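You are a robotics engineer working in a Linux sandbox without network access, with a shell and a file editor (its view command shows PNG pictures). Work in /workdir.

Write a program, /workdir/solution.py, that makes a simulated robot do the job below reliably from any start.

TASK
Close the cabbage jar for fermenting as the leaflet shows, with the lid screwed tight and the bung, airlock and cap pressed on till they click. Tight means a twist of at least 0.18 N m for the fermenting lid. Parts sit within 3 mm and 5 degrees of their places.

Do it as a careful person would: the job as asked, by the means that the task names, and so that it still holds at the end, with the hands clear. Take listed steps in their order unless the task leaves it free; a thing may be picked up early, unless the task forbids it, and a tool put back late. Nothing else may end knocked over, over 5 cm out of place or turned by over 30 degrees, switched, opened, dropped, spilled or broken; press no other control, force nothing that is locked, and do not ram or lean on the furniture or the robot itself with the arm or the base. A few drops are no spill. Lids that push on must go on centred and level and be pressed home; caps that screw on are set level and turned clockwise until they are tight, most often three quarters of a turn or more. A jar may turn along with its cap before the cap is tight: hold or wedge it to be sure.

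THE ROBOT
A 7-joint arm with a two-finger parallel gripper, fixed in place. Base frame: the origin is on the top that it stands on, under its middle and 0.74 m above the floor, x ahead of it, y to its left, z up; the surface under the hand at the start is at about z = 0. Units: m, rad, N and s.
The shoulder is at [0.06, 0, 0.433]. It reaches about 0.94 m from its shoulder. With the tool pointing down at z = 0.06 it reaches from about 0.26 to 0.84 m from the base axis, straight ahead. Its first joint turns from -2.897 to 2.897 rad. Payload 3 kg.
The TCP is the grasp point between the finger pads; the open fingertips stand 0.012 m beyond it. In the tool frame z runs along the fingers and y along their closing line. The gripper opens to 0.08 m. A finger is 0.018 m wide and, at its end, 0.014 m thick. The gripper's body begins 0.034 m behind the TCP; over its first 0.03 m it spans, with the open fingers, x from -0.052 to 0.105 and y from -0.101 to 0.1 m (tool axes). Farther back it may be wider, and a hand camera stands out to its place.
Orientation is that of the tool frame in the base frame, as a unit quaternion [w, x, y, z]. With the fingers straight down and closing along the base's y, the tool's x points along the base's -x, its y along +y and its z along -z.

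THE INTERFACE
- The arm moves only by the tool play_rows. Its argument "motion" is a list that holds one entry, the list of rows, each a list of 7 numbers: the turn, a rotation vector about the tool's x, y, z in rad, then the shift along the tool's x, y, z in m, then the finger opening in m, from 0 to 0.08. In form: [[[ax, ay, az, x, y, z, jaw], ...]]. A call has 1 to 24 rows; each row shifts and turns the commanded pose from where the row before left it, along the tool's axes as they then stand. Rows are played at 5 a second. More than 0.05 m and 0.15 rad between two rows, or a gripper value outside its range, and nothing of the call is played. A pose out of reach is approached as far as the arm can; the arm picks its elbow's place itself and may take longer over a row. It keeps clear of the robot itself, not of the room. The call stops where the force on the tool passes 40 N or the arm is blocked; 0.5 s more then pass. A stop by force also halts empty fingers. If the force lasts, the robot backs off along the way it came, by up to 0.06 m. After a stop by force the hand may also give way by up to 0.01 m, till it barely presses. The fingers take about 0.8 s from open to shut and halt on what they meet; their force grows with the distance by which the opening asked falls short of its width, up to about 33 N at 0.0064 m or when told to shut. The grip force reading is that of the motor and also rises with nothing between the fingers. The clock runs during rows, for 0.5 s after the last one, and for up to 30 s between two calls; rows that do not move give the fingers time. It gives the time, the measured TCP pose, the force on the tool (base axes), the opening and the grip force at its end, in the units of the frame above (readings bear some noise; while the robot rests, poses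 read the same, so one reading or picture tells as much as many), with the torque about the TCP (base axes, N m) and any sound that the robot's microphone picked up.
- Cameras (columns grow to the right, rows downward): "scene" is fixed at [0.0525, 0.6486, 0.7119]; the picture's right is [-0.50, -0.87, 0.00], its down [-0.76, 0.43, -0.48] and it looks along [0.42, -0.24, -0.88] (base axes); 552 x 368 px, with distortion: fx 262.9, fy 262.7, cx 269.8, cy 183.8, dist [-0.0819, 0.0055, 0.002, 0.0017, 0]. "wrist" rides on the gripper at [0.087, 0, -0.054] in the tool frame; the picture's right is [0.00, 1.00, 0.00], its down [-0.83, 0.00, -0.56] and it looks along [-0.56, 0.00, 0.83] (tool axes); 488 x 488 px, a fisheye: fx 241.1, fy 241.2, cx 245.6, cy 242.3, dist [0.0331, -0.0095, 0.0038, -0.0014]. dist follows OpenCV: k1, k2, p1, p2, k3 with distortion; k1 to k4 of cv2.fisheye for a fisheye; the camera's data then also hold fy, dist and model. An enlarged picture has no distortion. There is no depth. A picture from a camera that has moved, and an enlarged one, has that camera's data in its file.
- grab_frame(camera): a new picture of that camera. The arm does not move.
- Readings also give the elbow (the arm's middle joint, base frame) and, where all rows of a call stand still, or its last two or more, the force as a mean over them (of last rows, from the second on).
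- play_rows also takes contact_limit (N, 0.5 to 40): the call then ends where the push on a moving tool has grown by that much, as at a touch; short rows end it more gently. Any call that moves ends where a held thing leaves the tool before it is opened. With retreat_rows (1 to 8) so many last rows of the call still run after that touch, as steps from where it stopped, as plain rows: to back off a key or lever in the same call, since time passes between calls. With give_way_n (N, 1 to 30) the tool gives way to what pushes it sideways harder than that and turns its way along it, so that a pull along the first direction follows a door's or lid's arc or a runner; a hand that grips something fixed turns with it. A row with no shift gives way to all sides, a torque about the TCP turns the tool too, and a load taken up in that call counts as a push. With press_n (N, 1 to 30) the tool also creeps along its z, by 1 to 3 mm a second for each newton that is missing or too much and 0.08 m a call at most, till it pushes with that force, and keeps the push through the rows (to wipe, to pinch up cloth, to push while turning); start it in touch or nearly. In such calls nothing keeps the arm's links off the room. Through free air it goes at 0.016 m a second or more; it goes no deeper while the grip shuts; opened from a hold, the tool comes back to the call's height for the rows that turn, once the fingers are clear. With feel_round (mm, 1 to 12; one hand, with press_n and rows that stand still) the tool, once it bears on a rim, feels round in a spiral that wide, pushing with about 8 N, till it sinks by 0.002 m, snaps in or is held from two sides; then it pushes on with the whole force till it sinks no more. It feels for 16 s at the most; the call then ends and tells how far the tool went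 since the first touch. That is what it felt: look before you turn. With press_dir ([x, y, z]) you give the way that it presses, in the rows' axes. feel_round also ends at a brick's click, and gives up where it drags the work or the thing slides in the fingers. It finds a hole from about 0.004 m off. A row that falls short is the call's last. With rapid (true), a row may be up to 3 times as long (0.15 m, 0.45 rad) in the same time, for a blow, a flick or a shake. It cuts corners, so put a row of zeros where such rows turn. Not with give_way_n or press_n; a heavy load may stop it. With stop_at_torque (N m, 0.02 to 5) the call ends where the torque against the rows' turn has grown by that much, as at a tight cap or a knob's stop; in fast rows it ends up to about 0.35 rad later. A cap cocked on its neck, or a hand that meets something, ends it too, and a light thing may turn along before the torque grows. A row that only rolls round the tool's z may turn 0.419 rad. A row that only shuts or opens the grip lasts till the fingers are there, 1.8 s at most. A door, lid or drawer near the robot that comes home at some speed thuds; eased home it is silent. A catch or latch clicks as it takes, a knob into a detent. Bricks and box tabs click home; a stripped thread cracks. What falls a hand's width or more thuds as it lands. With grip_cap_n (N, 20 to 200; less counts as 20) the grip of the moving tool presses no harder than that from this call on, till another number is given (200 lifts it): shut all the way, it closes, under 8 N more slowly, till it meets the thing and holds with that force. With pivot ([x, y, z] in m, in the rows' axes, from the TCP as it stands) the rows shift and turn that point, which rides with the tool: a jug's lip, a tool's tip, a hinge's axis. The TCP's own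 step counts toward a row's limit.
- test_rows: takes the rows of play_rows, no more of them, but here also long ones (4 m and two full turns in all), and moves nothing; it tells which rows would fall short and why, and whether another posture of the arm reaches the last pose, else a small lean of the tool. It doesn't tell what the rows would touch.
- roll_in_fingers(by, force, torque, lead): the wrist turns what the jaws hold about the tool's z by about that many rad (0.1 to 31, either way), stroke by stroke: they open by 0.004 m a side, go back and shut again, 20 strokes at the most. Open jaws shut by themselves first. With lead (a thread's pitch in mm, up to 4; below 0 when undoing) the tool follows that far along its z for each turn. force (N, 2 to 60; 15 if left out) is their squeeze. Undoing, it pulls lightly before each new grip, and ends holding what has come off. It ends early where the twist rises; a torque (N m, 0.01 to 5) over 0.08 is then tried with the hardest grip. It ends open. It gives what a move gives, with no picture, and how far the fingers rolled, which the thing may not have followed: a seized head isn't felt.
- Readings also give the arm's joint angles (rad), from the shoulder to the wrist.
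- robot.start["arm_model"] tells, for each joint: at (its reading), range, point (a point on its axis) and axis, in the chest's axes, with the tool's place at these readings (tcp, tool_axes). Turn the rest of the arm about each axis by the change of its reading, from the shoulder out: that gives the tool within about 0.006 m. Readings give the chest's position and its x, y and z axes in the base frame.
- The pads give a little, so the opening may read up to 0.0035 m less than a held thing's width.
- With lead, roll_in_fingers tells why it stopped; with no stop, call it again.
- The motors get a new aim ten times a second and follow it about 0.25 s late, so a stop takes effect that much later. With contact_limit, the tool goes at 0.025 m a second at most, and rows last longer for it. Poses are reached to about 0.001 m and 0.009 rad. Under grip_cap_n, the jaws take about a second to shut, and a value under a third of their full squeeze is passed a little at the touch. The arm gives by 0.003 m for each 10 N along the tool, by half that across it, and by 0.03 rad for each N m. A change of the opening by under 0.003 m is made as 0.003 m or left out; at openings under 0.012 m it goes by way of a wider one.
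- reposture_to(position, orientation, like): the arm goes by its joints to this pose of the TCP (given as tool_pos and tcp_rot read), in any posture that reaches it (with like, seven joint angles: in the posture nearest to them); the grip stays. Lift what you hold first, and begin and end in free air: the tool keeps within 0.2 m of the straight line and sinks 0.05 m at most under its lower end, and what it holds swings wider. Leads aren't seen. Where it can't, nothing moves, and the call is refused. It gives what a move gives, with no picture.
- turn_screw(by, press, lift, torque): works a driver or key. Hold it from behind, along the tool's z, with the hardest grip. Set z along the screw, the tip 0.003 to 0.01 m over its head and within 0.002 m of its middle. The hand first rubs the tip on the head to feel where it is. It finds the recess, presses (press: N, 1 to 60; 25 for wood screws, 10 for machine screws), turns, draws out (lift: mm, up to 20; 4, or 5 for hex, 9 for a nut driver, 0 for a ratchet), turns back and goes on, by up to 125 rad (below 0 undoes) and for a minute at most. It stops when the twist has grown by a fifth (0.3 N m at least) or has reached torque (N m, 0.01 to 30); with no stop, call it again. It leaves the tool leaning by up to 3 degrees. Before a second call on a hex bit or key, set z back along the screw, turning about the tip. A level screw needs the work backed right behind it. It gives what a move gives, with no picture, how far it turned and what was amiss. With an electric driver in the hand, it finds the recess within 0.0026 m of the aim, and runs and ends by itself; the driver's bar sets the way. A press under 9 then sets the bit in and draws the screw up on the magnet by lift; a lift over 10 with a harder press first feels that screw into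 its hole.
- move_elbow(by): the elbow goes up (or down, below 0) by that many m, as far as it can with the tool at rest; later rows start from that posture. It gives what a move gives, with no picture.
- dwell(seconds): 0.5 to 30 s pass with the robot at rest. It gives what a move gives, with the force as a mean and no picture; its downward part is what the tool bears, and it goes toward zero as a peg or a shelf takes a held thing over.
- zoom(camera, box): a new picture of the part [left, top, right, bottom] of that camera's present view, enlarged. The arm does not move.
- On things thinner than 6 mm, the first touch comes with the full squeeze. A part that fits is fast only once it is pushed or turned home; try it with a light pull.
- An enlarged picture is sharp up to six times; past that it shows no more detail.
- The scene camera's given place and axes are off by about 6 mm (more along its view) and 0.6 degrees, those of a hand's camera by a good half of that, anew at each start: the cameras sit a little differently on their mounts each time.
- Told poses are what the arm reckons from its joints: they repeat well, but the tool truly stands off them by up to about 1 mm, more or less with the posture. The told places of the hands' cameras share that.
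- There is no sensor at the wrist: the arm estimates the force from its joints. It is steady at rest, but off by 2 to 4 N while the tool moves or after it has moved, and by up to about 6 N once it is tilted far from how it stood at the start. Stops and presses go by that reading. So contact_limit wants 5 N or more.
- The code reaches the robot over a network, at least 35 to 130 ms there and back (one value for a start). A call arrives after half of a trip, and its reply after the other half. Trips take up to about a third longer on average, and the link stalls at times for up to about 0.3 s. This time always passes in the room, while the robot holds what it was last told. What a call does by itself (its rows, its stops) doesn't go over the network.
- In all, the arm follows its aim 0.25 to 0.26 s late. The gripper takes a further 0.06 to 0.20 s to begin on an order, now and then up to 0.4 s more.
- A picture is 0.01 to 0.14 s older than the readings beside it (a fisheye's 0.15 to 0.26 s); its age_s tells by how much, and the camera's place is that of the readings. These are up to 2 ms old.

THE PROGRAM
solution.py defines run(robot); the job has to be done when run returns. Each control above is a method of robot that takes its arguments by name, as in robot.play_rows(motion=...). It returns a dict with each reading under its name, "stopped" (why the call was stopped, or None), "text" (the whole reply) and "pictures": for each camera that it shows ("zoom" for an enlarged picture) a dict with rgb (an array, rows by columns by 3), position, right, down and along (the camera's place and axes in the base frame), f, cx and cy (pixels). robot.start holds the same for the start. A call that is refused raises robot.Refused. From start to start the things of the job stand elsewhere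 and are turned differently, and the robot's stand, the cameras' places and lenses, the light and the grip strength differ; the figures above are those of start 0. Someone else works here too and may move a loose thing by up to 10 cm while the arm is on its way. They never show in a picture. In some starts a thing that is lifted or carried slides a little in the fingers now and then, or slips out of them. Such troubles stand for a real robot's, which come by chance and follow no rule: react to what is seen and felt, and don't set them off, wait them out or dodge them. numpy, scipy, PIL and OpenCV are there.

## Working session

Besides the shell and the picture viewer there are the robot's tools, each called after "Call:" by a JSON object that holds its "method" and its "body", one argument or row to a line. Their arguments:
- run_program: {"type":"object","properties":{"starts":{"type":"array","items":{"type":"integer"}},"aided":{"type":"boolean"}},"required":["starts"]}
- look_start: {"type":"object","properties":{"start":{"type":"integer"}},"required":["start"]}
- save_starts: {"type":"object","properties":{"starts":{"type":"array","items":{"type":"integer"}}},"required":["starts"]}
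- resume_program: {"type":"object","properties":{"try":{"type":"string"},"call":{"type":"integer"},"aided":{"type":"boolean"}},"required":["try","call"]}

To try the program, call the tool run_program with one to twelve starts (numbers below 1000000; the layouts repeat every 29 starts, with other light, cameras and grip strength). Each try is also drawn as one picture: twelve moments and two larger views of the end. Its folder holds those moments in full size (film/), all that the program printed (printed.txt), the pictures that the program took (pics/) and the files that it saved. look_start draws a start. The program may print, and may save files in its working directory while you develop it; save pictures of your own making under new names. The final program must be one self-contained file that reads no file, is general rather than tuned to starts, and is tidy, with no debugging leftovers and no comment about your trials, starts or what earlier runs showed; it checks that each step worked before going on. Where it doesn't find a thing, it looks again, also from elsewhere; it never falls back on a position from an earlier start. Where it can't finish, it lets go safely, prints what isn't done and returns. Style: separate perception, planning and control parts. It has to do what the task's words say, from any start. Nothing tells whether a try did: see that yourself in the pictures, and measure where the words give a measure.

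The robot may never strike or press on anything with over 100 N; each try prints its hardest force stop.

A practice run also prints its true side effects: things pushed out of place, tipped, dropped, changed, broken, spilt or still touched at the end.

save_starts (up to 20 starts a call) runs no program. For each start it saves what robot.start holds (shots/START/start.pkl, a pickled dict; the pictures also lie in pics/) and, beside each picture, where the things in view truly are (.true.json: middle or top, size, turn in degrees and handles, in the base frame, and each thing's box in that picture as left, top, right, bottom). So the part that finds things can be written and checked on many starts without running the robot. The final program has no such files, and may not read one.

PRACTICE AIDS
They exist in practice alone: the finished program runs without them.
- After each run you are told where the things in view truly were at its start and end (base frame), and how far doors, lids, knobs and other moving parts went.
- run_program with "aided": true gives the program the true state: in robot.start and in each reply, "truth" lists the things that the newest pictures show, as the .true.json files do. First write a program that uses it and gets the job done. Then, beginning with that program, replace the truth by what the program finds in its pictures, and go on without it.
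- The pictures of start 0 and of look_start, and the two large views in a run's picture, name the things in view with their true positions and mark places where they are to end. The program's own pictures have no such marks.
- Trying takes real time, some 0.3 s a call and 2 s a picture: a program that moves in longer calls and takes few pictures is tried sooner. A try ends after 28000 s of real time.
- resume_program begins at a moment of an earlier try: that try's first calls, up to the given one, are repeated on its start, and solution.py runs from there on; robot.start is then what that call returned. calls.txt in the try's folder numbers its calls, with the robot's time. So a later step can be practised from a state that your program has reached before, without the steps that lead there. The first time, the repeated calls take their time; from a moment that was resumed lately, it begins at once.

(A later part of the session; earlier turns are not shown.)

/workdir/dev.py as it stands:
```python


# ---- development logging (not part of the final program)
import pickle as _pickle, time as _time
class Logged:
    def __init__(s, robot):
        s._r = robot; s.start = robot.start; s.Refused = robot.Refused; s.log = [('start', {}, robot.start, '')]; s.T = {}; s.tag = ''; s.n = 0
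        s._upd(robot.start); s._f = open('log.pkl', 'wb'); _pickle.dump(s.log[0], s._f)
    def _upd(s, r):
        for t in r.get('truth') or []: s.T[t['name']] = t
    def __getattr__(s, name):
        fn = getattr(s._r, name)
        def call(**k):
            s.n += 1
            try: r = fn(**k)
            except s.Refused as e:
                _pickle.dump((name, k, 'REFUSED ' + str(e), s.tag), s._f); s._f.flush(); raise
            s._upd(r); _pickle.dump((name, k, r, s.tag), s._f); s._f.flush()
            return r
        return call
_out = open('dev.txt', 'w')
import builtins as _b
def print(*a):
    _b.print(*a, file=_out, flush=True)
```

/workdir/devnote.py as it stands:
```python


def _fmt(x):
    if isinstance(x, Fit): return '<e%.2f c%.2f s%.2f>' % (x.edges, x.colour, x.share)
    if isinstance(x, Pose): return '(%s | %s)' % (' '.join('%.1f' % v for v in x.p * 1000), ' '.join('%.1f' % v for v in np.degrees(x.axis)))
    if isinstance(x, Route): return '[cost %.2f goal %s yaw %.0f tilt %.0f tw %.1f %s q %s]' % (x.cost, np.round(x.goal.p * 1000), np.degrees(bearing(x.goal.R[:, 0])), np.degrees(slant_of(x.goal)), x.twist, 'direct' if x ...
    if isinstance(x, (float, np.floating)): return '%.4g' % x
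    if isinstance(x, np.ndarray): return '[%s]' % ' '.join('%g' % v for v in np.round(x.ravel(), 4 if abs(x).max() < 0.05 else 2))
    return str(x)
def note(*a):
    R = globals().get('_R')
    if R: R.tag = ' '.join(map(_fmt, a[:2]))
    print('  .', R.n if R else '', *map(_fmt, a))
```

Call:
{"method": "run_program", "body": {
  "starts": [0,1,2,3,4,5],
  "aided": true
}}

```text
start 0: the program ran to its end; ended at 590 s after 397 calls; force stops 0; side effects: none; picture: runs/046_start0/film.png
truly, at the start (base frame, m): follower disc middle [0.067, 0.604, 0.025], turned 113.0 degrees; stoneware weight middle [0.248, 0.79, 0.02], turned -61.0 degrees; rim seal middle [0.034, 0.787, 0.006], turned 141.0 degrees; airlock bell middle [0.279, 0.345, 0.016], turned 39.0 degrees; fermenting lid middle [0.027, 0.479, 0.021], turned 175.0 degrees; rubber bung middle [0.198, 0.327, 0.011], turned 63.0 degrees; airlock middle [0.394, 0.377, 0.017], turned 112.0 degrees; airlock cap middle [0.408, 0.252, 0.008], turned -145.0 degrees; cabbage jar middle [0.255, 0.46, 0.079], turned -90.0 degrees; leaflet middle [0.588, 0.507, 0.133], turned -86.0 degrees
truly, at the end (base frame, m): airlock bell middle [0.255, 0.459, 0.217], turned -65.0 degrees; fermenting lid middle [0.255, 0.46, 0.151], turned -62.0 degrees; rubber bung middle [0.255, 0.46, 0.173], turned 119.0 degrees; airlock middle [0.255, 0.46, 0.206], turned 67.0 degrees; airlock cap middle [0.255, 0.46, 0.242], turned -145.0 degrees; cabbage jar middle [0.255, 0.46, 0.079], turned -95.0 degrees; leaflet middle [0.588, 0.507, 0.133], turned -86.0 degrees
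The jar is closed.

start 1: the program ran to its end; ended at 745 s after 525 calls; force stops 0; side effects: none; picture: runs/046_start1/film.png
truly, at the start (base frame, m): follower disc middle [0.574, 0.28, 0.025], turned 26.0 degrees; stoneware weight middle [0.655, 0.339, 0.02], turned -40.0 degrees; rim seal middle [0.563, 0.649, 0.006], turned 128.0 degrees; airlock bell middle [0.184, 0.086, 0.016], turned -177.0 degrees; fermenting lid middle [0.281, 0.399, 0.021], turned -9.0 degrees; rubber bung middle [0.323, 0.112, 0.011], turned -111.0 degrees; airlock middle [0.37, 0.134, 0.017], turned -107.0 degrees; airlock cap middle [0.38, 0.015, 0.008], turned 13.0 degrees; cabbage jar middle [0.435, 0.216, 0.079], turned -135.0 degrees; leaflet middle [0.708, 0.081, 0.133], turned -145.0 degrees
truly, at the end (base frame, m): follower disc middle [0.435, 0.216, 0.119], turned -8.0 degrees; stoneware weight middle [0.434, 0.215, 0.119], turned 31.0 degrees; airlock bell middle [0.436, 0.216, 0.217], turned -174.0 degrees; fermenting lid middle [0.435, 0.216, 0.151], turned 159.0 degrees; rubber bung middle [0.435, 0.216, 0.173], turned -111.0 degrees; airlock middle [0.435, 0.216, 0.206], turned 122.0 degrees; airlock cap middle [0.435, 0.216, 0.243], turned 98.0 degrees; cabbage jar middle [0.435, 0.216, 0.079], turned -140.0 degrees; leaflet middle [0.708, 0.081, 0.133], turned -145.0 degrees
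airlock: the arm stopped on its way (the held thing left the tool; the commanded pose is now the measured one)
The jar is closed.

start 2: the program ran to its end; ended at 484 s after 329 calls; force stops 0; side effects: none; picture: runs/046_start2/film.png
truly, at the start (base frame, m): follower disc middle [0.267, 0.198, 0.025], turned 116.0 degrees; stoneware weight middle [0.461, 0.13, 0.02], turned 91.0 degrees; rim seal middle [0.508, 0.396, 0.006], turned 141.0 degrees; airlock bell middle [0.236, 0.061, 0.016], turned 141.0 degrees; fermenting lid middle [0.684, 0.139, 0.021], turned 58.0 degrees; rubber bung middle [0.404, -0.094, 0.011], turned -161.0 degrees; airlock middle [0.449, -0.117, 0.017], turned 62.0 degrees; airlock cap middle [0.239, -0.223, 0.008], turned -160.0 degrees; cabbage jar middle [0.364, 0.004, 0.079], turned -135.0 degrees; leaflet middle [0.65, -0.168, 0.133], turned -130.0 degrees
truly, at the end (base frame, m): follower disc middle [0.368, 0.003, 0.119], turned 68.0 degrees; stoneware weight middle [0.369, 0.002, 0.119], turned 57.0 degrees; airlock bell middle [0.236, 0.061, 0.016], turned 141.0 degrees; fermenting lid middle [0.365, 0.003, 0.151], turned -9.0 degrees; rubber bung middle [0.365, 0.003, 0.173], turned 180.0 degrees; airlock middle [0.449, -0.117, 0.017], turned 62.0 degrees; airlock cap middle [0.239, -0.223, 0.008], turned -160.0 degrees; cabbage jar middle [0.365, 0.003, 0.079], turned -134.0 degrees; leaflet middle [0.65, -0.168, 0.133], turned -130.0 degrees
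airlock: the hand touched something on its way to the airlock
airlock: the hand touched something on its way to the airlock
airlock: the hand touched something on its way to the airlock
airlock: the hand touched something on its way to the airlock
airlock: the hand touched something on its way to the airlock
Stopped: the airlock could not be put on. Not done: airlock, bell, cap.

start 3: the program ran to its end; ended at 671 s after 448 calls; force stops 0; side effects: none; picture: runs/046_start3/film.png
truly, at the start (base frame, m): follower disc middle [0.516, 0.321, 0.025], turned -12.0 degrees; stoneware weight middle [0.636, 0.538, 0.02], turned -75.0 degrees; rim seal middle [0.747, 0.467, 0.006], turned 130.0 degrees; airlock bell middle [0.179, 0.021, 0.016], turned 24.0 degrees; fermenting lid middle [0.68, 0.297, 0.021], turned -121.0 degrees; rubber bung middle [0.423, 0.209, 0.011], turned 56.0 degrees; airlock middle [0.409, -0.021, 0.017], turned -139.0 degrees; airlock cap middle [0.308, -0.189, 0.008], turned -15.0 degrees; cabbage jar middle [0.506, 0.145, 0.079], turned -135.0 degrees
truly, at the end (base frame, m): follower disc middle [0.505, 0.145, 0.119], turned -74.0 degrees; stoneware weight middle [0.506, 0.145, 0.119], turned 70.0 degrees; airlock bell middle [0.505, 0.144, 0.217], turned -35.0 degrees; fermenting lid middle [0.506, 0.145, 0.151], turned -103.0 degrees; rubber bung middle [0.506, 0.145, 0.173], turned -98.0 degrees; airlock middle [0.505, 0.145, 0.206], turned -56.0 degrees; airlock cap middle [0.505, 0.145, 0.243], turned 163.0 degrees; cabbage jar middle [0.506, 0.145, 0.079], turned -140.0 degrees; leaflet middle [0.738, -0.029, 0.133], turned -128.0 degrees
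rim seal: the hand did not get where it was sent (stopped in row 4: the held thing left the tool; the commande
rim seal: the fingers shut to 0 mm, which is not the rim seal
The jar is closed.

start 4: the program ran to its end; ended at 332 s after 231 calls; force stops 6, the hardest at 150 N; side effects: kr lid is still touched; picture: runs/046_start4/film.png
truly, at the start (base frame, m): follower disc middle [0.312, 0.397, 0.025], turned -127.0 degrees; stoneware weight middle [0.206, 0.416, 0.02], turned -167.0 degrees; rim seal middle [0.292, 0.666, 0.006], turned 39.0 degrees; airlock bell middle [0.32, 0.06, 0.016], turned 1.0 degrees; fermenting lid middle [0.33, 0.526, 0.021], turned 24.0 degrees; rubber bung middle [0.103, 0.226, 0.011], turned -61.0 degrees; airlock middle [0.248, 0.08, 0.017], turned -173.0 degrees; airlock cap middle [0.404, -0.149, 0.008], turned -80.0 degrees; cabbage jar middle [0.255, 0.26, 0.079], turned -90.0 degrees
truly, at the end (base frame, m): follower disc middle [0.114, 0.492, 0.112], turned -63.0 degrees; airlock bell middle [0.32, 0.06, 0.016], turned 1.0 degrees; fermenting lid middle [0.121, 0.492, 0.155], turned -61.0 degrees; rubber bung middle [0.103, 0.226, 0.011], turned -61.0 degrees; airlock middle [0.248, 0.08, 0.017], turned -173.0 degrees; airlock cap middle [0.404, -0.149, 0.008], turned -80.0 degrees; cabbage jar middle [0.12, 0.491, 0.072], turned -61.0 degrees
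lid: the hand did not get where it was sent (stopped in row 1: the force on the tool passed its limit at 57 N 
lid: the hand did not get where it was sent (stopped in row 9: the force on the tool passed its limit at 72 N 
lid: the hand did not get where it was sent (stopped in row 9: the force on the tool passed its limit at 103 N
Stopped: the lid could not be put on. Not done: lid, bung, airlock, bell, cap.
While letting go: the hand did not get where it was sent (stopped in row 9: the force on the tool passed its l
While letting go: the hand did not get where it was sent (stopped in row 9: the force on the tool passed its l

start 5: the program ran to its end; ended at 732 s after 498 calls; force stops 1, the hardest at 40 N; side effects: none; picture: runs/046_start5/film.png
truly, at the start (base frame, m): follower disc middle [0.343, -0.446, 0.025], turned -132.0 degrees; stoneware weight middle [0.106, -0.566, 0.02], turned -176.0 degrees; rim seal middle [0.476, -0.417, 0.006], turned -83.0 degrees; airlock bell middle [0.183, -0.282, 0.016], turned -131.0 degrees; fermenting lid middle [0.434, -0.733, 0.021], turned 150.0 degrees; rubber bung middle [-0.205, -0.16, 0.011], turned -125.0 degrees; airlock middle [0.03, -0.218, 0.017], turned -21.0 degrees; airlock cap middle [0.119, -0.271, 0.008], turned -117.0 degrees; cabbage jar middle [0.11, -0.4, 0.079], turned 135.0 degrees; leaflet middle [-0.071, -0.684, 0.133], turned 131.0 degrees
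truly, at the end (base frame, m): follower disc middle [0.107, -0.4, 0.119], turned 92.0 degrees; stoneware weight middle [0.108, -0.401, 0.119], turned -75.0 degrees; airlock bell middle [0.109, -0.401, 0.218], turned -11.0 degrees; fermenting lid middle [0.11, -0.4, 0.151], turned 127.0 degrees; rubber bung middle [0.11, -0.4, 0.173], turned 133.0 degrees; airlock middle [0.109, -0.4, 0.207], turned -16.0 degrees; airlock cap middle [0.109, -0.401, 0.243], turned -12.0 degrees; cabbage jar middle [0.11, -0.4, 0.079], turned 130.0 degrees; leaflet middle [-0.071, -0.684, 0.133], turned 131.0 degrees
follower disc: the hand did not get where it was sent (stopped in row 4: the held thing left the tool; the com
lid: the hand did not get where it was sent (stopped in row 4: the held thing left the tool; the commanded pos
bung: the hand did not get where it was sent (stopped in row 4: the held thing left the tool; the commanded po
airlock: the hand did not get where it was sent (stopped in row 4: the held thing left the tool; the commanded
The jar is closed.
```

```bash
cd /workdir; ls; wc -l src/*.py; cat build.sh
```

```text
body.py
build.sh
collect.py
colstat.py
data.py
dev.py
dev.txt
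devnote.py
devrun.py
dv.py
ed.py
kin0.py
lg.py
lib0.py
meas.py
meas2.py
meas3.py
mkmeta.py
n.sh
pics
prof.py
res.py
runs
sh.py
shots
show.py
solution.py
src
start0
t1.py
t10.py
t11.py
t12.py
t13.py
t14.py
t15.py
t16.py
t17.py
t18.py
t19.py
t2.py
t20.py
t21.py
t22.py
t23.py
t24.py
t25.py
t26.py
t27.py
t3.py
t4.py
t5.py
t6.py
t7.py
t8.py
t9.py
tmp
tools.py
top.py
tr.py
tr2.py
tr3.py
tr4.py
x1.py
x2.py
x3.py
x4.py
x5.py
x6.py
  121 src/00_head.py
  221 src/10_things.py
  331 src/20_see.py
  273 src/21_find.py
   96 src/30_kin.py
  265 src/31_plan.py
  164 src/40_arm.py
  366 src/50_job.py
 1837 total
#!/bin/bash
cd /workdir
if [ "$1" = final ]; then python strip.py > solution.py; else cat src/*.py dev.py devnote.py $1 devrun.py > solution.py; fi
python -c "import solution"
```

```bash
cd /workdir; cat src/00_head.py src/10_things.py src/40_arm.py
```

```text
"""Close the cabbage jar for fermenting, in the order of the leaflet.

Sections: shared geometry, perception, planning, control, and the job itself.
Lengths are in metres unless they pass through mm(); poses are in the base frame.
"""
import copy
import functools
import itertools
import re
from dataclasses import dataclass, replace

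import cv2
import numpy as np
from scipy import ndimage
from scipy.optimize import least_squares
from scipy.spatial.transform import Rotation

# ======================================================================================
# Shared geometry
# ======================================================================================

X, Y, Z = np.eye(3)


class Trouble(Exception):
    """A step did not work out; the message says what was seen or felt."""


def mm(*values):
    return np.squeeze(np.array(values, float)) / 1000.0


def norm(v):
    return np.linalg.norm(v, axis=-1)


def unit(v):
    return v / np.maximum(norm(v), 1e-12)[..., None]


def flat(v):
    return np.asarray(v, float) * (1, 1, 0)


def heading(angle):
    return np.stack([np.cos(angle), np.sin(angle), np.zeros_like(angle, float)], -1)


def bearing(v):
    return np.arctan2(v[..., 1], v[..., 0])


def wrap(angle):
    return (angle + np.pi) % (2 * np.pi) - np.pi


def turn(vector):
    return Rotation.from_rotvec(vector).as_matrix()


def turn_vector(matrix):
    return Rotation.from_matrix(matrix).as_rotvec()


def turn_between(a, b):
    """The shortest turn that takes the unit vector a to the unit vector b."""
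    axis = np.cross(a, b)
    if norm(axis) < 1e-9:
        axis = np.cross(a, X if abs(a[0]) < 0.9 else Y)
    return turn(unit(axis) * np.arccos(np.clip(a @ b, -1, 1)))


def hand_down(yaw, tilt=0.0):
    """Tool axes with the camera side towards yaw; a positive tilt lifts the camera."""
    x = heading(yaw)
    return np.stack([x, np.cross(-Z, x), -Z], 1) @ turn(Y * tilt)


class Pose:
    """A place and a set of axes (the columns of R)."""

    def __init__(self, p=(0, 0, 0), R=None):
        self.p = np.array(p, float)
        self.R = np.eye(3) if R is None else np.array(R, float)

    def __matmul__(self, other):
        if isinstance(other, Pose):
            return Pose(self.p + self.R @ other.p, self.R @ other.R)
        return np.asarray(other) @ self.R.T + self.p

    def __add__(self, shift):
        return Pose(self.p + shift, self.R)

    @property
    def axis(self):
        return self.R[:, 2]

    @property
    def lean(self):
        return np.arccos(np.clip(self.R[2, 2], -1, 1))

    def inverse(self):
        return Pose(-self.p @ self.R, self.R.T)

    def local(self, points):
        return (points - self.p) @ self.R

    def at_height(self, z):
        return Pose((self.p[0], self.p[1], z), self.R)

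    def turned(self, vector, about=None):
        """This pose after a turn (base axes) about a point, by default its own place."""
        about = self.p if about is None else about
        return Pose(about + turn(vector) @ (self.p - about), turn(vector) @ self.R)

    def towards(self, other, share):
        return Pose(self.p + share * (other.p - self.p),
                    self.R @ turn(share * turn_vector(self.R.T @ other.R)))

    def gap(self, other):
        return norm(other.p - self.p), norm(turn_vector(self.R.T @ other.R))


class Box:
    def __init__(self, low, high, pose=None):
        low, high = np.array(low, float), np.array(high, float)
        self.half = (high - low) / 2
        self.pose = (pose or Pose()) @ Pose((high + low) / 2)

    def moved(self, pose):
        return Box(-self.half, self.half, pose @ self.pose)

    def distance(self, points):
        excess = abs(self.pose.local(points)) - self.half
        return norm(np.maximum(excess, 0)) + np.minimum(excess.max(-1), 0)

    def hides(self, points, eye):
        """Whether the way from each point to the eye passes through this solid's box."""
        start = self.pose.local(points)
        way = self.pose.local(eye) - start + 1e-12
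        a, b = (-self.half - start) / way, (self.half - start) / way
        return np.maximum(np.minimum(a, b).max(-1), 0) < np.minimum(np.maximum(a, b).min(-1), 1)

    def skin(self, spacing):
        """Points all over the surface."""
        ticks = [np.linspace(-h, h, int(np.ceil(2 * h / spacing)) + 1) for h in self.half]
        points = np.stack(np.meshgrid(*ticks), -1).reshape(-1, 3)
        return self.pose @ points[(abs(points) >= self.half - 1e-9).any(1)]


class Tube(Box):
    """A cylinder along z, solid or with a bore."""

    def __init__(self, bottom, top, radius, bore=0.0, pose=None):
        super().__init__((-radius, -radius, bottom), (radius, radius, top), pose)
        self.radius, self.bore = radius, bore

    def moved(self, pose):
        return Tube(-self.half[2], self.half[2], self.radius, self.bore, pose @ self.pose)

    def distance(self, points):
        local = self.pose.local(points)
        r = norm(local[..., :2])
        across = np.maximum(r - self.radius, self.bore - r if self.bore else -np.inf)
        along = abs(local[..., 2]) - self.half[2]
        return (np.hypot(np.maximum(across, 0), np.maximum(along, 0))
                + np.minimum(np.maximum(across, along), 0))

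    def skin(self, spacing):
        count = max(6, int(np.ceil(2 * np.pi * self.radius / spacing)))
        ring = self.radius * heading(np.arange(count) * 2 * np.pi / count)
        heights = np.linspace(-1, 1, int(np.ceil(2 * self.half[2] / spacing)) + 1) * self.half[2]
        return self.pose @ np.concatenate([ring + z * Z for z in heights])


def distance(solids, points):
    nearest = np.full(np.shape(points)[:-1], np.inf)
    for solid in solids:
        nearest = np.minimum(nearest, solid.distance(points))
    return nearest


def circle(radius, z, centre=(0, 0)):
    """Points and tangents of a level circle, given in mm."""
    angles = np.linspace(0, 2 * np.pi, int(np.clip(2.5 * radius, 24, 72)), endpoint=False)
    return mm(*centre, z) + mm(radius) * heading(angles), heading(angles + np.pi / 2)


def segment(start, end, count):
    """Points and tangents along a straight edge, given in mm; its very ends are left out."""
    start, end = mm(start, end)
    points = start + np.linspace(0.08, 0.92, count)[:, None] * (end - start)
    return points, np.tile(unit(end - start), (count, 1))


def polygon(*corners, count):
    return [segment(a, b, count) for a, b in zip(corners, corners[1:] + corners[:1])]


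def rectangle(half_x, half_y, z, x=0.0, count=16):
    return polygon(*[(x + i * half_x, j * half_y, z)
                     for i, j in ((1, 1), (-1, 1), (-1, -1), (1, -1))], count=count)


@dataclass(eq=False)
class Shape:
    """A rigid thing: its solids, the lines that show on it, and its colour.

    The colour is a range for log(R/G), log(B/G) and log(G), each less the table top's value.
    """
    solids: list
    lines: list
    colour: tuple = None

    def at(self, pose):
        return [solid.moved(pose) for solid in self.solids]

    @property
    def size(self):
        return max(norm(points).max() for points, _ in self.lines)


def turned_shape(sections, rims, colour):
    """A round thing from sections (bottom, top, radius, bore) and rims (radius, z), in mm."""
    return Shape([Tube(*mm(*section)) for section in sections],
                 [circle(*rim) for rim in rims], colour)


WOOD = ((-0.10, 0.10), (-0.20, 0.16), (-1.0, 0.7))
KRAUT = ((-0.42, -0.15), (-0.15, 0.22), (-0.4, 0.8))
SHADOW = ((-0.3, 0.5), (-0.4, 0.6), (-4.0, -0.85))

HOLDER = Shape(
    [Box(mm(-70, -70, 0), mm(70, 70, 30))],
    rectangle(70.2, 70.2, 30.3)
    + [circle(5.4, 31.5, centre) for centre in itertools.product((-59.4, 59.4), repeat=2)],
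    ((-0.12, 0.35), (0.05, 0.5), (-2.2, -0.45)))
GLASS = Shape([Box(mm(-47, -47, 10), mm(47, 47, 118)), Tube(*mm(118, 148, 43, 36.5))], [])
NECK = turned_shape([(140, 148, 39.6, 36.7)], [(39.6, 148), (36.7, 148)], None)
BLOCK = Shape(
    [Box(mm(-65, -30, 0), mm(65, 30, 22))],
    rectangle(65, 30, 22) + rectangle(7.5, 7.5, 22, -35, 5) + rectangle(5, 5, 22, 35, 5))
LEAFLET = Shape(
    [Box(mm(-210, 0, 0), mm(210, 2, 282), Pose(R=turn(Z * side)) @ Pose(mm(0, -96.5, 0), turn(-X * 0.349)))
     for side in (0, np.pi)],
    polygon((-210, -96.5, 0), (210, -96.5, 0), (210, 0, 265), (-210, 0, 265), count=24),
    ((-0.30, -0.10), (0.18, 0.48), (-0.9, 0.7)))


@dataclass(eq=False)
class Part:
    """A part of the kit. Its frame sits in the middle of its foot, z along its axis."""
    name: str
    shape: Shape
    seat: float            # height of its foot in the closed jar
    mouth: float           # height of its foot where it first meets what it goes on
    grip: float            # how far above its foot the TCP takes it
    floor: float           # the fingertips stay higher above its foot than this
    width: float           # what the fingers close on
    squeeze: float         # opening asked for while it is held
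    offset: float = 0.0    # from its axis to the place where it is gripped
    play: float = 0.003    # before it is made fast, it may stand this high above its seat
    slack: float = 0.002   # and this far off its axis
    drop: float = 0.0      # it is let go this far above its seat
    ease: float = 0.012    # and the fingers then open by this much
    base: "Part" = None    # the part that it is centred on, if that is not the jar itself
    slant: float = 0.0     # the hand's best tilt while it puts the part on
    twist: tuple = (0.0,)  # how far the hand should be free to turn it there, best first

    @property
    def radius(self):
        return max(solid.radius for solid in self.shape.solids)

    @property
    def height(self):
        return max(solid.pose.p[2] + solid.half[2] for solid in self.shape.solids)

    def middle(self, pose):
        return pose @ (Z * self.height / 2)


DISC = Part("follower disc", turned_shape(
    [(0, 4, 34), (4, 47, 6), (47, 49, 4)], [(34, 0), (34, 4), (4, 49)],
    ((-0.29, -0.13), (0.24, 0.48), (-0.3, 0.9))),
    *mm(95, 148, 41, 12, 12, 0), slack=0.0015, ease=0.009)
WEIGHT = Part("weight", turned_shape(
    [(0, 20, 32, 7), (20, 40, 14, 7)], [(32, 0), (32, 20), (14, 40), (7, 40)],
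    ((-0.72, -0.28), (0.46, 0.80), (-1.3, 0.3))),
    *mm(99, 148, 42, 22, 28, 0), slack=0.0015, drop=0.001, ease=0.004)
SEAL = Part("rim seal", turned_shape(
    [(0, 11, 43, 34)], [(43, 0), (43, 11), (34, 0), (34, 11)],
    ((0.25, 1.4), (-0.35, 0.35), (-1.8, 0.3))),
    *mm(140, 148, 16, 3, 9, 0, 38.5))
LID = Part("lid", turned_shape(
    [(0, 24.1, 47.5), (24.1, 40.8, 21.8, 7.9), (40.8, 42, 21, 9.3)],
    [(47.5, 0), (47.5, 24.1), (7.9, 40.8)],
    ((-1.0, -0.42), (-0.05, 0.40), (-1.5, 0.3))),
    *mm(130, 151, 40.5, 27, 44, 0), play=0.0105, twist=(2.5, 1.5, 0.9))
BUNG = Part("bung", turned_shape(
    [(0, 9.2, 7.4), (9.2, 20, 12.5, 4.7), (20, 21.2, 12.5, 6)],
    [(7, 0), (12.5, 9.2), (12.5, 21.2), (4.7, 20)],
    ((-0.45, 0.02), (0.08, 0.75), (-4.0, -0.7))),
    *mm(162.6, 172, 25, 12, 25, 21.5), base=LID, twist=(1.8, 0.9))
AIRLOCK = Part("airlock", turned_shape(
    [(0, 17, 4.25), (17, 20, 8), (20, 23, 11), (23, 26, 14), (26, 79, 17)],
    [(3.3, 0), (8, 17), (17, 26), (17.1, 51), (17.1, 52.1), (17, 79), (14.8, 79)],
    ((-0.48, -0.22), (0.30, 0.62), (-0.35, 0.9))),
    *mm(167, 184, 59, 30, 34, 28), base=BUNG, slant=-0.8)
BELL = Part("bell", turned_shape(
    [(0, 30.7, 11.5)], [(11.5, 0), (11.5, 28.4), (11.1, 30.7)],
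    ((-0.08, 0.4), (-3.5, -0.25), (-1.5, 0.8))),
    *mm(202, 246, 34, 20, 23, 17), slack=0.003, drop=0.024, base=AIRLOCK)
CAP = Part("cap", turned_shape(
    [(0, 14.7, 20)], [(20, 0), (20, 11.9), (19.6, 14.7)],
    ((-1.3, -0.38), (0.74, 1.5), (-1.5, 0.4))),
    *mm(235, 246, 15, 2, 40, 33), base=AIRLOCK)
PARTS = (DISC, WEIGHT, SEAL, LID, BUNG, AIRLOCK, BELL, CAP)

PEDESTAL = [Box(mm(-95, -90, 100), mm(130, 90, 240)), Tube(*mm(100, 480, 75), pose=Pose(mm(60, 0, 0)))]
STAND = PEDESTAL + [Box(mm(-195, -125, 75), mm(143, 220, 100)), Tube(*mm(100, 900, 30), pose=Pose(mm(-150, 170, 0)))]
CAMERA = Pose(mm(86.6, 0, -53.9), turn(-Y * 0.5972) @ turn(Z * np.pi / 2))
OPEN_PADS = Shape(
    [Box(mm(-8.2, y, -5.9), mm(9.3, y + 9.2, 9)) for y in (40, -49.2)],
    [segment(np.multiply(a, (1, side, 1)), np.multiply(b, (1, side, 1)), 8) for side in (1, -1)
     for a, b in (((9.3, 42, 9), (9.3, 47.5, 9)), ((9.3, 49.2, 8), (9.3, 49.2, -5)),
                  ((9.3, 42, -5.9), (9.3, 47.5, -5.9)), ((-8.2, 41.5, -5.9), (-8.2, 47.5, -5.9)),
                  ((7, 48, -5.9), (-8, 48, -5.9)))],
    ((-0.5, 0.3), (-0.4, 0.7), (-4.0, -0.6)))
HAND_BODY = [Box(mm(-32, -101, -100), mm(32, 101, -34)),
             Box(mm(-52, -22, -100), mm(-20, 22, -45)),
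             Box(mm(30, -12, -112), mm(80, 12, -66)),
             Box(mm(68, -22, -92), mm(116, 22, -40)),
             Box(mm(-24, -92, -142), mm(24, 92, -100)),
             Tube(*mm(-160, -100, 46))]


def fingers(opening):
    """The two fingers, in the tool frame; they widen towards the hand."""
    steps = ((-9, 12, 0, 14, 9), (-18, -9, 2, 22, 10), (-34, -18, 6, 33, 11))
    return [Box(mm(-half, inner, bottom), mm(half, outer, top),
                Pose(side * Y * opening / 2, turn(Z * np.pi * (side < 0))))
            for side in (1, -1) for bottom, top, inner, outer, half in steps]


# ======================================================================================
# Control
# ======================================================================================

class Arm:
    """The robot's motion calls, in terms of poses. Every move starts from the measured pose."""

    def __init__(self, robot):
        self.robot, self.reading = robot, robot.start
        self.jaw = 0.08          # the opening that the rows ask for
        self.clicked = False     # a snap was heard, and no pop after it
        self.at_rest = True
        self.lag = np.zeros(3)   # how far the last short move ended from its goal
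        self.trim = Pose()       # from the reading to the pose that the latest picture gave

    @property
    def _told(self):
        quaternion = np.roll(self.reading["tcp_rot"], -1)
        return Pose(self.reading["tool_pos"], Rotation.from_quat(quaternion).as_matrix())

    @property
    def pose(self):
        return self._told @ self.trim

    def align(self, pose):
        """Takes a better value for the present pose."""
        self.trim = self._told.inverse() @ pose

    @property
    def joints(self):
        return np.array(self.reading["joint angles"])

    @property
    def opening(self):
        return self.reading["opening"]

    def _read(self, reply):
        self.reading, self.at_rest, self.lag = reply, False, np.zeros(3)
        for sound in re.findall("snap|click|pop", str(reply.get("heard"))):
            self.clicked = sound != "pop"
        return reply["stopped"]

    def _row(self, start, end):
        return [*turn_vector(start.R.T @ end.R).tolist(), *start.local(end.p).tolist(), float(self.jaw)]

    def _rows_through(self, poses):
        return [self._row(*pair) for pair in zip([self.pose] + poses, poses)]

    def _rows(self, goal, step):
        start = self.pose + -self.lag / 2
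        shift, angle = start.gap(goal)
        shares = np.linspace(0, 1, 2 + int(max(shift / step, angle / 0.14)))
        poses = [start.towards(goal, share) for share in shares]
        return [self._row(*pair) for pair in zip(poses, poses[1:])]

    def _still(self, count):
        return [self._row(Pose(), Pose())] * count

    def _play(self, rows, **options):
        """Plays rows; returns why they were stopped, if they were."""
        for first in range(0, len(rows), 24):
            stopped = self._read(self.robot.play_rows(motion=[rows[first:first + 24]], **options))
            if stopped:
                return stopped
        return None

    def rest(self):
        if not self.at_rest:
            self._read(self.robot.dwell(seconds=0.5))
            self.at_rest = True

    def can_follow(self, poses):
        text = self.robot.test_rows(motion=[self._rows_through(poses)])["text"]
        if "every row is in reach" not in text: note("test_rows", text)
        return "every row is in reach" in text

    def jump(self, pose, posture):
        """Goes by the joints, through free air. Returns False if the robot finds no way."""
        try:
            stopped = self._read(self.robot.reposture_to(
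                position=pose.p.tolist(), like=posture.tolist(),
                orientation=np.roll(Rotation.from_matrix(pose.R).as_quat(), 1).tolist()))
        except self.robot.Refused as e:
            note("refused", pose.p, str(e))
            return False
        if stopped:
            raise Trouble(f"the arm stopped on its way ({stopped})")
        return True

    def move(self, goal, step=0.03):
        short = self.pose.gap(goal)[0] < 0.005
        stopped = self._play(self._rows(goal, step))
        if stopped or self.pose.gap(goal)[0] > 0.01:
            raise Trouble(f"the hand did not get where it was sent ({stopped or 'out of reach'})")
        self.lag = (self.pose.p - goal.p) * short

    def settle(self, goal):
        """Moves, and corrects what a press or the friction of the joints leaves over."""
        for _ in range(4):
            self.move(goal)
            if self.pose.gap(goal)[0] < 0.0006:
                return

    def feel(self, goal, limit):
        """Moves slowly until the goal or a touch. Returns whether it was stopped."""
        return bool(self._play(self._rows(goal, 0.01), contact_limit=limit))

    def grip(self, opening):
        self.jaw = opening
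        self._play(self._still(1))

    def _downward(self, force):
        return {"press_n": force, "press_dir": (-self.pose.R[2]).tolist()}

    def press(self, force, **options):
        self._play(self._still(8), **self._downward(force), **options)

    def twist(self, start, angle, centre, step, press, torque):
        """Turns the pose start clockwise about the upright through centre while pressing down.

        Returns the angle turned and whether the torque stopped it.
        """
        here, count = self.pose, int(np.ceil(angle / step))
        poses = [start.at_height(here.p[2]).turned(-Z * angle * k / count, centre) for k in range(1, count + 1)]
        stopped = self._play(self._rows_through(poses), stop_at_torque=torque, **self._downward(press))
        return here.gap(self.pose)[1], bool(stopped)


class Eyes:
    """Takes pictures and wraps them as views."""

    def __init__(self, robot, arm):
        self.robot, self.arm = robot, arm
        self.cameras = {"wrist": Camera(), "scene": Camera()}
        self.first = {name: self._wide_view(name, robot.start["pictures"][name]) for name in self.cameras}

    def _view(self, name, picture):
        body = HAND_BODY[:2] if name == "wrist" else HAND_BODY
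        hand = [solid.moved(self.arm.pose) for solid in body + fingers(self.arm.opening)]
        view = View(picture, self.cameras[name], hand)
        if name == "wrist":
            self.arm.align(view.tool)
        return view

    def _wide_view(self, name, picture):
        view = self._view(name, picture)
        view.learn_wood()
        return view

    def wide(self, name="wrist"):
        self.arm.rest()
        return self._wide_view(name, self.robot.grab_frame(camera=name)["pictures"][name])

    def close(self, point, radius):
        """An enlarged view from the hand of everything within radius of a point."""
        self.arm.rest()
        lens = copy.copy(self.first["wrist"])
        lens.told = self.arm.pose @ CAMERA
        half = np.clip(radius / lens.pixel_size(point), lens.size[0] / 12, lens.size[0] / 3)
        middle = np.clip(lens.project(point), half, lens.size - half)
        box = np.r_[middle - half, middle + half].round().astype(int).tolist()
        return self._view("wrist", self.robot.zoom(camera="wrist", box=box)["pictures"]["zoom"])
```

```bash
cd /workdir; cat src/50_job.py
```

```text
@dataclass
class Load:
    """What the fingers hold."""
    part: Part
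    hold: Pose      # the tool's pose in the part's frame
    rest: Pose      # the way that the part rests on the table
    origin: Route   # by which it was taken
    width: float    # the opening as it read when the grip was taken


class Handler:
    """Moves the hand about, finds loose parts, picks them up and puts them down."""

    def __init__(self, robot):
        self.arm, self.world = Arm(robot), World()
        self.eyes = Eyes(robot, self.arm)
        self.planner = Planner(Kinematics(robot.start), self.world)
        self.route = None
        self.load = None

    def enter(self, routes):
        """Goes to the top of the first route that the robot confirms, and returns that route."""
        self.leave()
        points = hand_points(round(self.arm.opening, 2))
        if self.load:
            points = np.r_[points, load_points(self.load.part, self.load.hold)]
        for route in itertools.islice(routes, 10):
            note("route", route)
            hops = self.planner.transit(self.arm.joints, route.posture, points)
            if hops and all(self.arm.jump(*hop) for hop in hops):
                if not route.lead.any() or self.arm.can_follow(route.stations()[-2::-1]):
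                    return route
        raise Trouble("the hand finds no clear way")

    def descend(self, route):
        self.route = route
        if not self.load:
            self.arm.jaw = route.opening
        self.arm.move(route.near + 0.15 * route.rise)
        self.arm.move(route.near)

    def leave(self):
        """Goes back up the present route, from wherever on it the hand is."""
        route = self.route
        if route:
            here = self.arm.pose
            below_near = route.near.p[2] - here.p[2]
            if below_near > 0.002:
                self.arm.move(here + route.lead * below_near / route.lead[2], step=0.015)
            self.arm.move(Pose(route.top.p, here.R))
            self.route = None

    def wanted(self):
        return [part for part in PARTS
                if part not in self.world.fitted and not (self.load and self.load.part is part)]

    def look_from(self, routes):
        """A wide view from the best of some outlooks, as a list; empty if none can be reached."""
        try:
            self.enter(routes)
        except Trouble:
            return []
        return [self.eyes.wide()]

    def seek(self, part):
        """The pose of a loose part; if that is not known, looks from more and more places."""
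        azimuth = bearing(self.world.last_seen.get(part, self.world.holder).p - self.planner.kinematics.foot)
        outlooks = [(0, 0.42, False), (0, 0.42, True), (0.5, 0.6, False), (-0.5, 0.6, False)]
        outlooks += [(swing, 0.42, inward) for swing in (0.7, -0.7, 1.4, -1.4, -2.1) for inward in (True, False)]
        views = []
        for swing, radius, inward in outlooks:
            if part not in self.world.loose:
                views = views[-1:] + self.look_from(self.planner.over_table(azimuth + swing, radius, inward))
                self.world.study(views, self.wanted())
        if part not in self.world.loose:
            raise Trouble(f"the {part.name} is nowhere to be seen")
        return self.world.loose[part]

    def take(self, part):
        """Picks a part up. Returns whether it is held so that it can go on the jar."""
        for _ in range(6):
            pose = self.seek(part)
            route = self.enter(self.planner.to_part(part, pose))
            if self.world.study([self.eyes.wide()], self.wanted()):
                continue
            self.descend(route)
            seen = self.world.look_again(self.eyes.close(part.middle(pose), part.shape.size / 2 + 0.03), part)
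            if seen:
                hold = pose.inverse() @ route.goal
                shift, angle = route.goal.gap(seen @ hold)
                note("correction", shift, angle, route.gap)
                if shift + 0.1 * angle < min(0.008, 0.001 + route.gap / 2):
                    self.route = replace(route, goal=seen @ hold)
                    self.close_on(part, seen)
                    del self.world.loose[part]
                    self.leave()
                    return route.direct
        raise Trouble(f"the {part.name} is never where it was last seen")

    def close_on(self, part, pose):
        """Goes down the last stretch of the present route and shuts the fingers on a part."""
        route = self.route
        self.arm.move(route.goal + 0.6 * route.lead)
        if any(self.arm.feel(route.goal + share * route.lead, 9) for share in (0.15, 0)):
            raise Trouble(f"the hand touched something on its way to the {part.name}")
        self.arm.grip(part.squeeze)
        note("gripped", part.name, self.arm.opening, self.arm.reading["grasp_force"], self.arm.pose.p - route.goal.p)
        if not part.width - 0.0045 < self.arm.opening < route.opening - 0.003:
            raise Trouble(f"the fingers shut to {1000 * self.arm.opening:.0f} mm, which is not the {part.name}")
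        rest = Pose() if pose.lean < 1 else pose
        self.load = Load(part, pose.inverse() @ route.goal, rest, route, self.arm.opening)

    def check_hold(self):
        """Measures how the part sits in the fingers now."""
        load, tool = self.load, self.arm.pose
        view = self.eyes.close(load.part.middle(tool @ load.hold.inverse()), load.part.shape.size / 2 + 0.025)
        hold = find_in_hand(view, load.part, load.hold)
        if hold is None:
            raise Trouble(f"the {load.part.name} does not show between the fingers")
        load.hold = hold

    def let_go(self, opening):
        self.arm.grip(opening)
        self.load = None

    def put_down(self):
        """Sets the held part down where it is easy to take again, or else where it came from."""
        load = self.load
        try:
            route = self.enter(self.planner.to_table(load.part, load.rest, load.hold, load.origin.opening))
        except Trouble:
            route = self.enter([load.origin])
        self.descend(route)
        self.arm.feel(route.goal + 0.0005 * -Z, 6)
        self.world.loose[load.part] = self.world.last_seen[load.part] = route.goal @ load.hold.inverse()
        self.let_go(route.opening)
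        self.leave()


# ======================================================================================
# The job
# ======================================================================================

class Job(Handler):
    """Builds the jar up part by part."""

    ATTEMPTS = 5
    NUDGES = [0.00055 * np.sqrt(k) * heading(2.4 * k) for k in range(10)]

    def survey(self):
        """Finds the jar, sets the hand camera right on its holder, and looks over the table."""
        foot, views = self.planner.kinematics.foot, [self.eyes.first["wrist"]]
        fit = find_holder(views[0]) or find_holder(self.eyes.first["scene"])
        azimuth = bearing(self.arm.pose.p - foot)
        for stop in sorted(np.arange(-2.1, 2.2, 0.6), key=lambda angle: abs(angle - azimuth)):
            if not fit:
                fit = best([find_holder(view) for view in self.look_from(self.planner.over_table(stop, 0.42))], 0)
        if not fit:
            raise Trouble("the jar is nowhere to be seen")
        self.world.holder = fit.pose
        azimuth = bearing(fit.pose.p - foot)
        for swing, radius in ((0.9, 0.42), (0.4, 0.55), (-1.5, 0.42), (-0.85, 0.42), (-0.2, 0.42)):
            views += self.look_from(self.planner.over_table(azimuth + swing, radius))
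        fit = best([find_holder(view) for view in views[-2:]], 0) or fit
        self.world.holder = fit.pose
        for _ in range(2):
            close = self.jar_views((1, 0, -1), self.world.holder.p + 0.04 * Z, 0.13)
            holder = calibrate(self.world.holder, close, views)
            if holder:
                self.world.holder = holder
                self.world.see_neck(close[::2])
                note("holder", holder, self.eyes.cameras["wrist"].error)
                self.world.study(views, PARTS)
                return
        raise Trouble("the views of the jar's holder do not agree")

    def jar_views(self, sides, point, radius):
        views = []
        for side in sides:
            self.enter(self.planner.over_jar(side))
            views.append(self.eyes.close(point, radius))
        return views

    def fetch(self, part):
        for _ in range(3):
            if self.take(part):
                return
            self.put_down()
        raise Trouble(f"there is no grip on the {part.name} that fits the jar")

    def insert(self, part):
        """Lowers the held part on to its seat; where it sticks, tries again a little to the side.

        The bung is gripped hard for this, and also tried an eighth of a turn further round.
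        """
        route = self.enter(self.planner.to_jar(part, self.load.hold))
        seated = route.goal @ self.load.hold.inverse()
        self.descend(route)
        self.arm.clicked = False
        swings = (0.0,)
        if part is BUNG:
            self.arm.grip(0.0)
            swings = (0.0, np.pi / 4, 0.0, np.pi / 4, np.pi / 8)
        for nudge, swing in zip(self.NUDGES, itertools.cycle(swings)):
            self.check_hold()
            self.route = replace(route, goal=(seated + nudge) @ self.load.hold)
            if self.lower(part, (seated + nudge).turned(-Z * swing)):
                self.world.fitted[part] = seated
                return
            self.arm.move(self.arm.pose.at_height(route.near.p[2]), step=0.01)
        raise Trouble(f"the {part.name} does not go on")

    def lower(self, part, pose):
        """Brings the held part down to a pose, in ever shorter moves. Returns whether it got there."""
        hold, above = self.load.hold, part.mouth - pose.p[2]
        goal = pose @ hold
        self.arm.move(goal + Z * (above + 0.011))
        if self.arm.pose.gap(goal)[1] < 0.012:
            goal = Pose(pose.p, self.arm.pose.R @ hold.R.T) @ hold
        for gap in (0.008, 0.005, 0.0025):
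            self.arm.move(goal + Z * (above + gap))
        note("at mouth", (self.arm.pose.p - goal.p) * 1000, (self.arm.pose @ hold.inverse()).lean)
        for _ in range(1 if part is BUNG else 2):
            self.arm.feel(goal, 6)
            note("lowered", (self.arm.pose.p - goal.p) * 1000, self.arm.reading["wrist_force"], self.arm.clicked)
            if self.arm.clicked or self.arm.pose.p[2] - goal.p[2] < part.play:
                return True
        return False

    def take_fitted(self, part):
        """Takes a new grip from above on a part that is on the jar."""
        pose = self.world.fitted[part]
        self.descend(self.enter(self.planner.to_fitted(part, pose)))
        self.close_on(part, pose)

    def grip_again(self, squeeze):
        """Opens the fingers, turns back to where the twist began and shuts them again."""
        goal, load = self.route.goal.at_height(self.arm.pose.p[2]), self.load
        self.let_go(load.part.width + 0.016)
        self.arm.move(goal + 0.004 * Z)
        self.arm.settle(goal)
        self.arm.grip(squeeze)
        if abs(self.arm.opening - load.part.width) > 0.0045:
            raise Trouble(f"the fingers missed the {load.part.name}")
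        self.load = load

    def screw_tight(self):
        """Turns the lid until the torque stops it, and stops it again at once on a new grip."""
        centre, total, was_stopped = self.world.seat(LID).p, 0.0, False
        while total < 18:
            angle, stopped = self.arm.twist(self.route.goal, self.route.twist, centre, *((0.04, 6, 0.5) if was_stopped else (0.1, 6, 0.4)))
            note("twist", angle, stopped, self.arm.pose.p, self.arm.reading["torque"])
            if stopped and was_stopped and angle < 0.35:
                return
            total, was_stopped = total + max(angle, 0.3), stopped
            self.grip_again(LID.squeeze)
        raise Trouble("the lid turns without getting tight")

    def press_home(self, part):
        """Presses ever harder until the click; the bung is also turned in its hole."""
        for force in (10, 15, 20, 25, 30):
            if not self.arm.clicked:
                self.arm.press(force)
                note("pressed", force, (self.arm.pose.p - self.route.goal.p) * 1000, self.arm.reading["wrist_force"], self.arm.clicked)
            if part is BUNG and force in (10, 30):
                self.turn_to_click(part)
        if not self.arm.clicked:
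            raise Trouble(f"the {part.name} does not click")

    def turn_to_click(self, part):
        """Turns a part in a light grip, so that its snap does not jolt what lies in the jar."""
        step, goal = 0.22, self.route.goal
        centre = (goal @ self.load.hold.inverse()).p
        for angle in itertools.islice(itertools.cycle(np.arange(step, self.route.twist, step)), 12):
            if self.arm.clicked:
                return
            if angle == step:
                self.grip_again(part.width - 0.0018)
                note("light grip", self.arm.opening, self.arm.reading["grasp_force"])
            self.arm.move(goal.turned(-Z * angle, centre).at_height(self.arm.pose.p[2]))
            note("turned", angle, (self.arm.pose.p - goal.p) * 1000, self.arm.reading["wrist_force"], self.arm.reading["grasp_force"], self.arm.clicked)
        self.grip_again(0.0)

    def inspect(self, part):
        """Looks at the jar from two sides, and notes whether and where it carries the part."""
        self.world.fitted.pop(part, None)
        seat = self.world.seat(part)
        views = self.jar_views((1, -1), part.middle(seat), part.shape.size / 2 + 0.035)
        if part in (DISC, WEIGHT):
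            self.world.see_neck(views)
        pose = find_on_jar(views, part, seat)
        if pose:
            self.world.fitted[part] = pose

    def put_on(self, part):
        """One attempt at a step of the leaflet."""
        if part in self.world.fitted:
            centred = self.world.centred(part)
            self.take_fitted(part)
            if not centred:
                del self.world.fitted[part]
                self.insert(part)
        else:
            self.fetch(part)
            self.insert(part)
            if part is AIRLOCK and not self.arm.clicked:
                self.let_go(part.width + part.ease)
                self.take_fitted(part)
        if part is LID:
            self.screw_tight()
        elif part in (BUNG, AIRLOCK, CAP):
            self.press_home(part)
        self.let_go(part.width + part.ease)
        self.inspect(part)
        if not (part in self.world.fitted and self.world.centred(part)
                and self.world.fitted[part].p[2] < part.seat + 0.0025):
            raise Trouble(f"the {part.name} does not sit right")

    def recover(self, part):
        """Gets the hand empty and up after a mishap, and finds out if the part is on the jar."""
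        load, place = self.load, self.arm.pose.p
        if load and self.arm.opening > load.width - 0.002 and part not in self.world.fitted:
            self.put_down()
            return
        self.let_go(max(self.arm.jaw, part.width + part.ease))
        self.leave()
        if load:
            self.world.last_seen[part] = Pose(place)
            if norm(flat(place - self.world.holder.p)) < 0.1:
                self.inspect(part)

    def complete(self, part):
        for attempt in range(self.ATTEMPTS):
            try:
                if attempt:
                    self.recover(part)
                self.put_on(part)
                return
            except Trouble as trouble:
                print(f"{part.name}: {trouble}")
        raise Trouble(f"the {part.name} could not be put on")

    def give_up(self, part):
        """Leaves the hand empty and clear of everything, as far as that can be done."""
        for _ in range(2):
            try:
                self.recover(part)
                return
            except Trouble as trouble:
                print(f"While letting go: {trouble}")


def run(robot):
    job, todo = Job(robot), list(PARTS)
    try:
        job.survey()
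        while todo:
            note("=====", todo[0].name)
            job.complete(todo[0])
            todo.pop(0)
        print("The jar is closed.")
    except Trouble as trouble:
        print(f"Stopped: {trouble}. Not done: {', '.join(part.name for part in todo)}.")
        job.give_up(todo[0])
```

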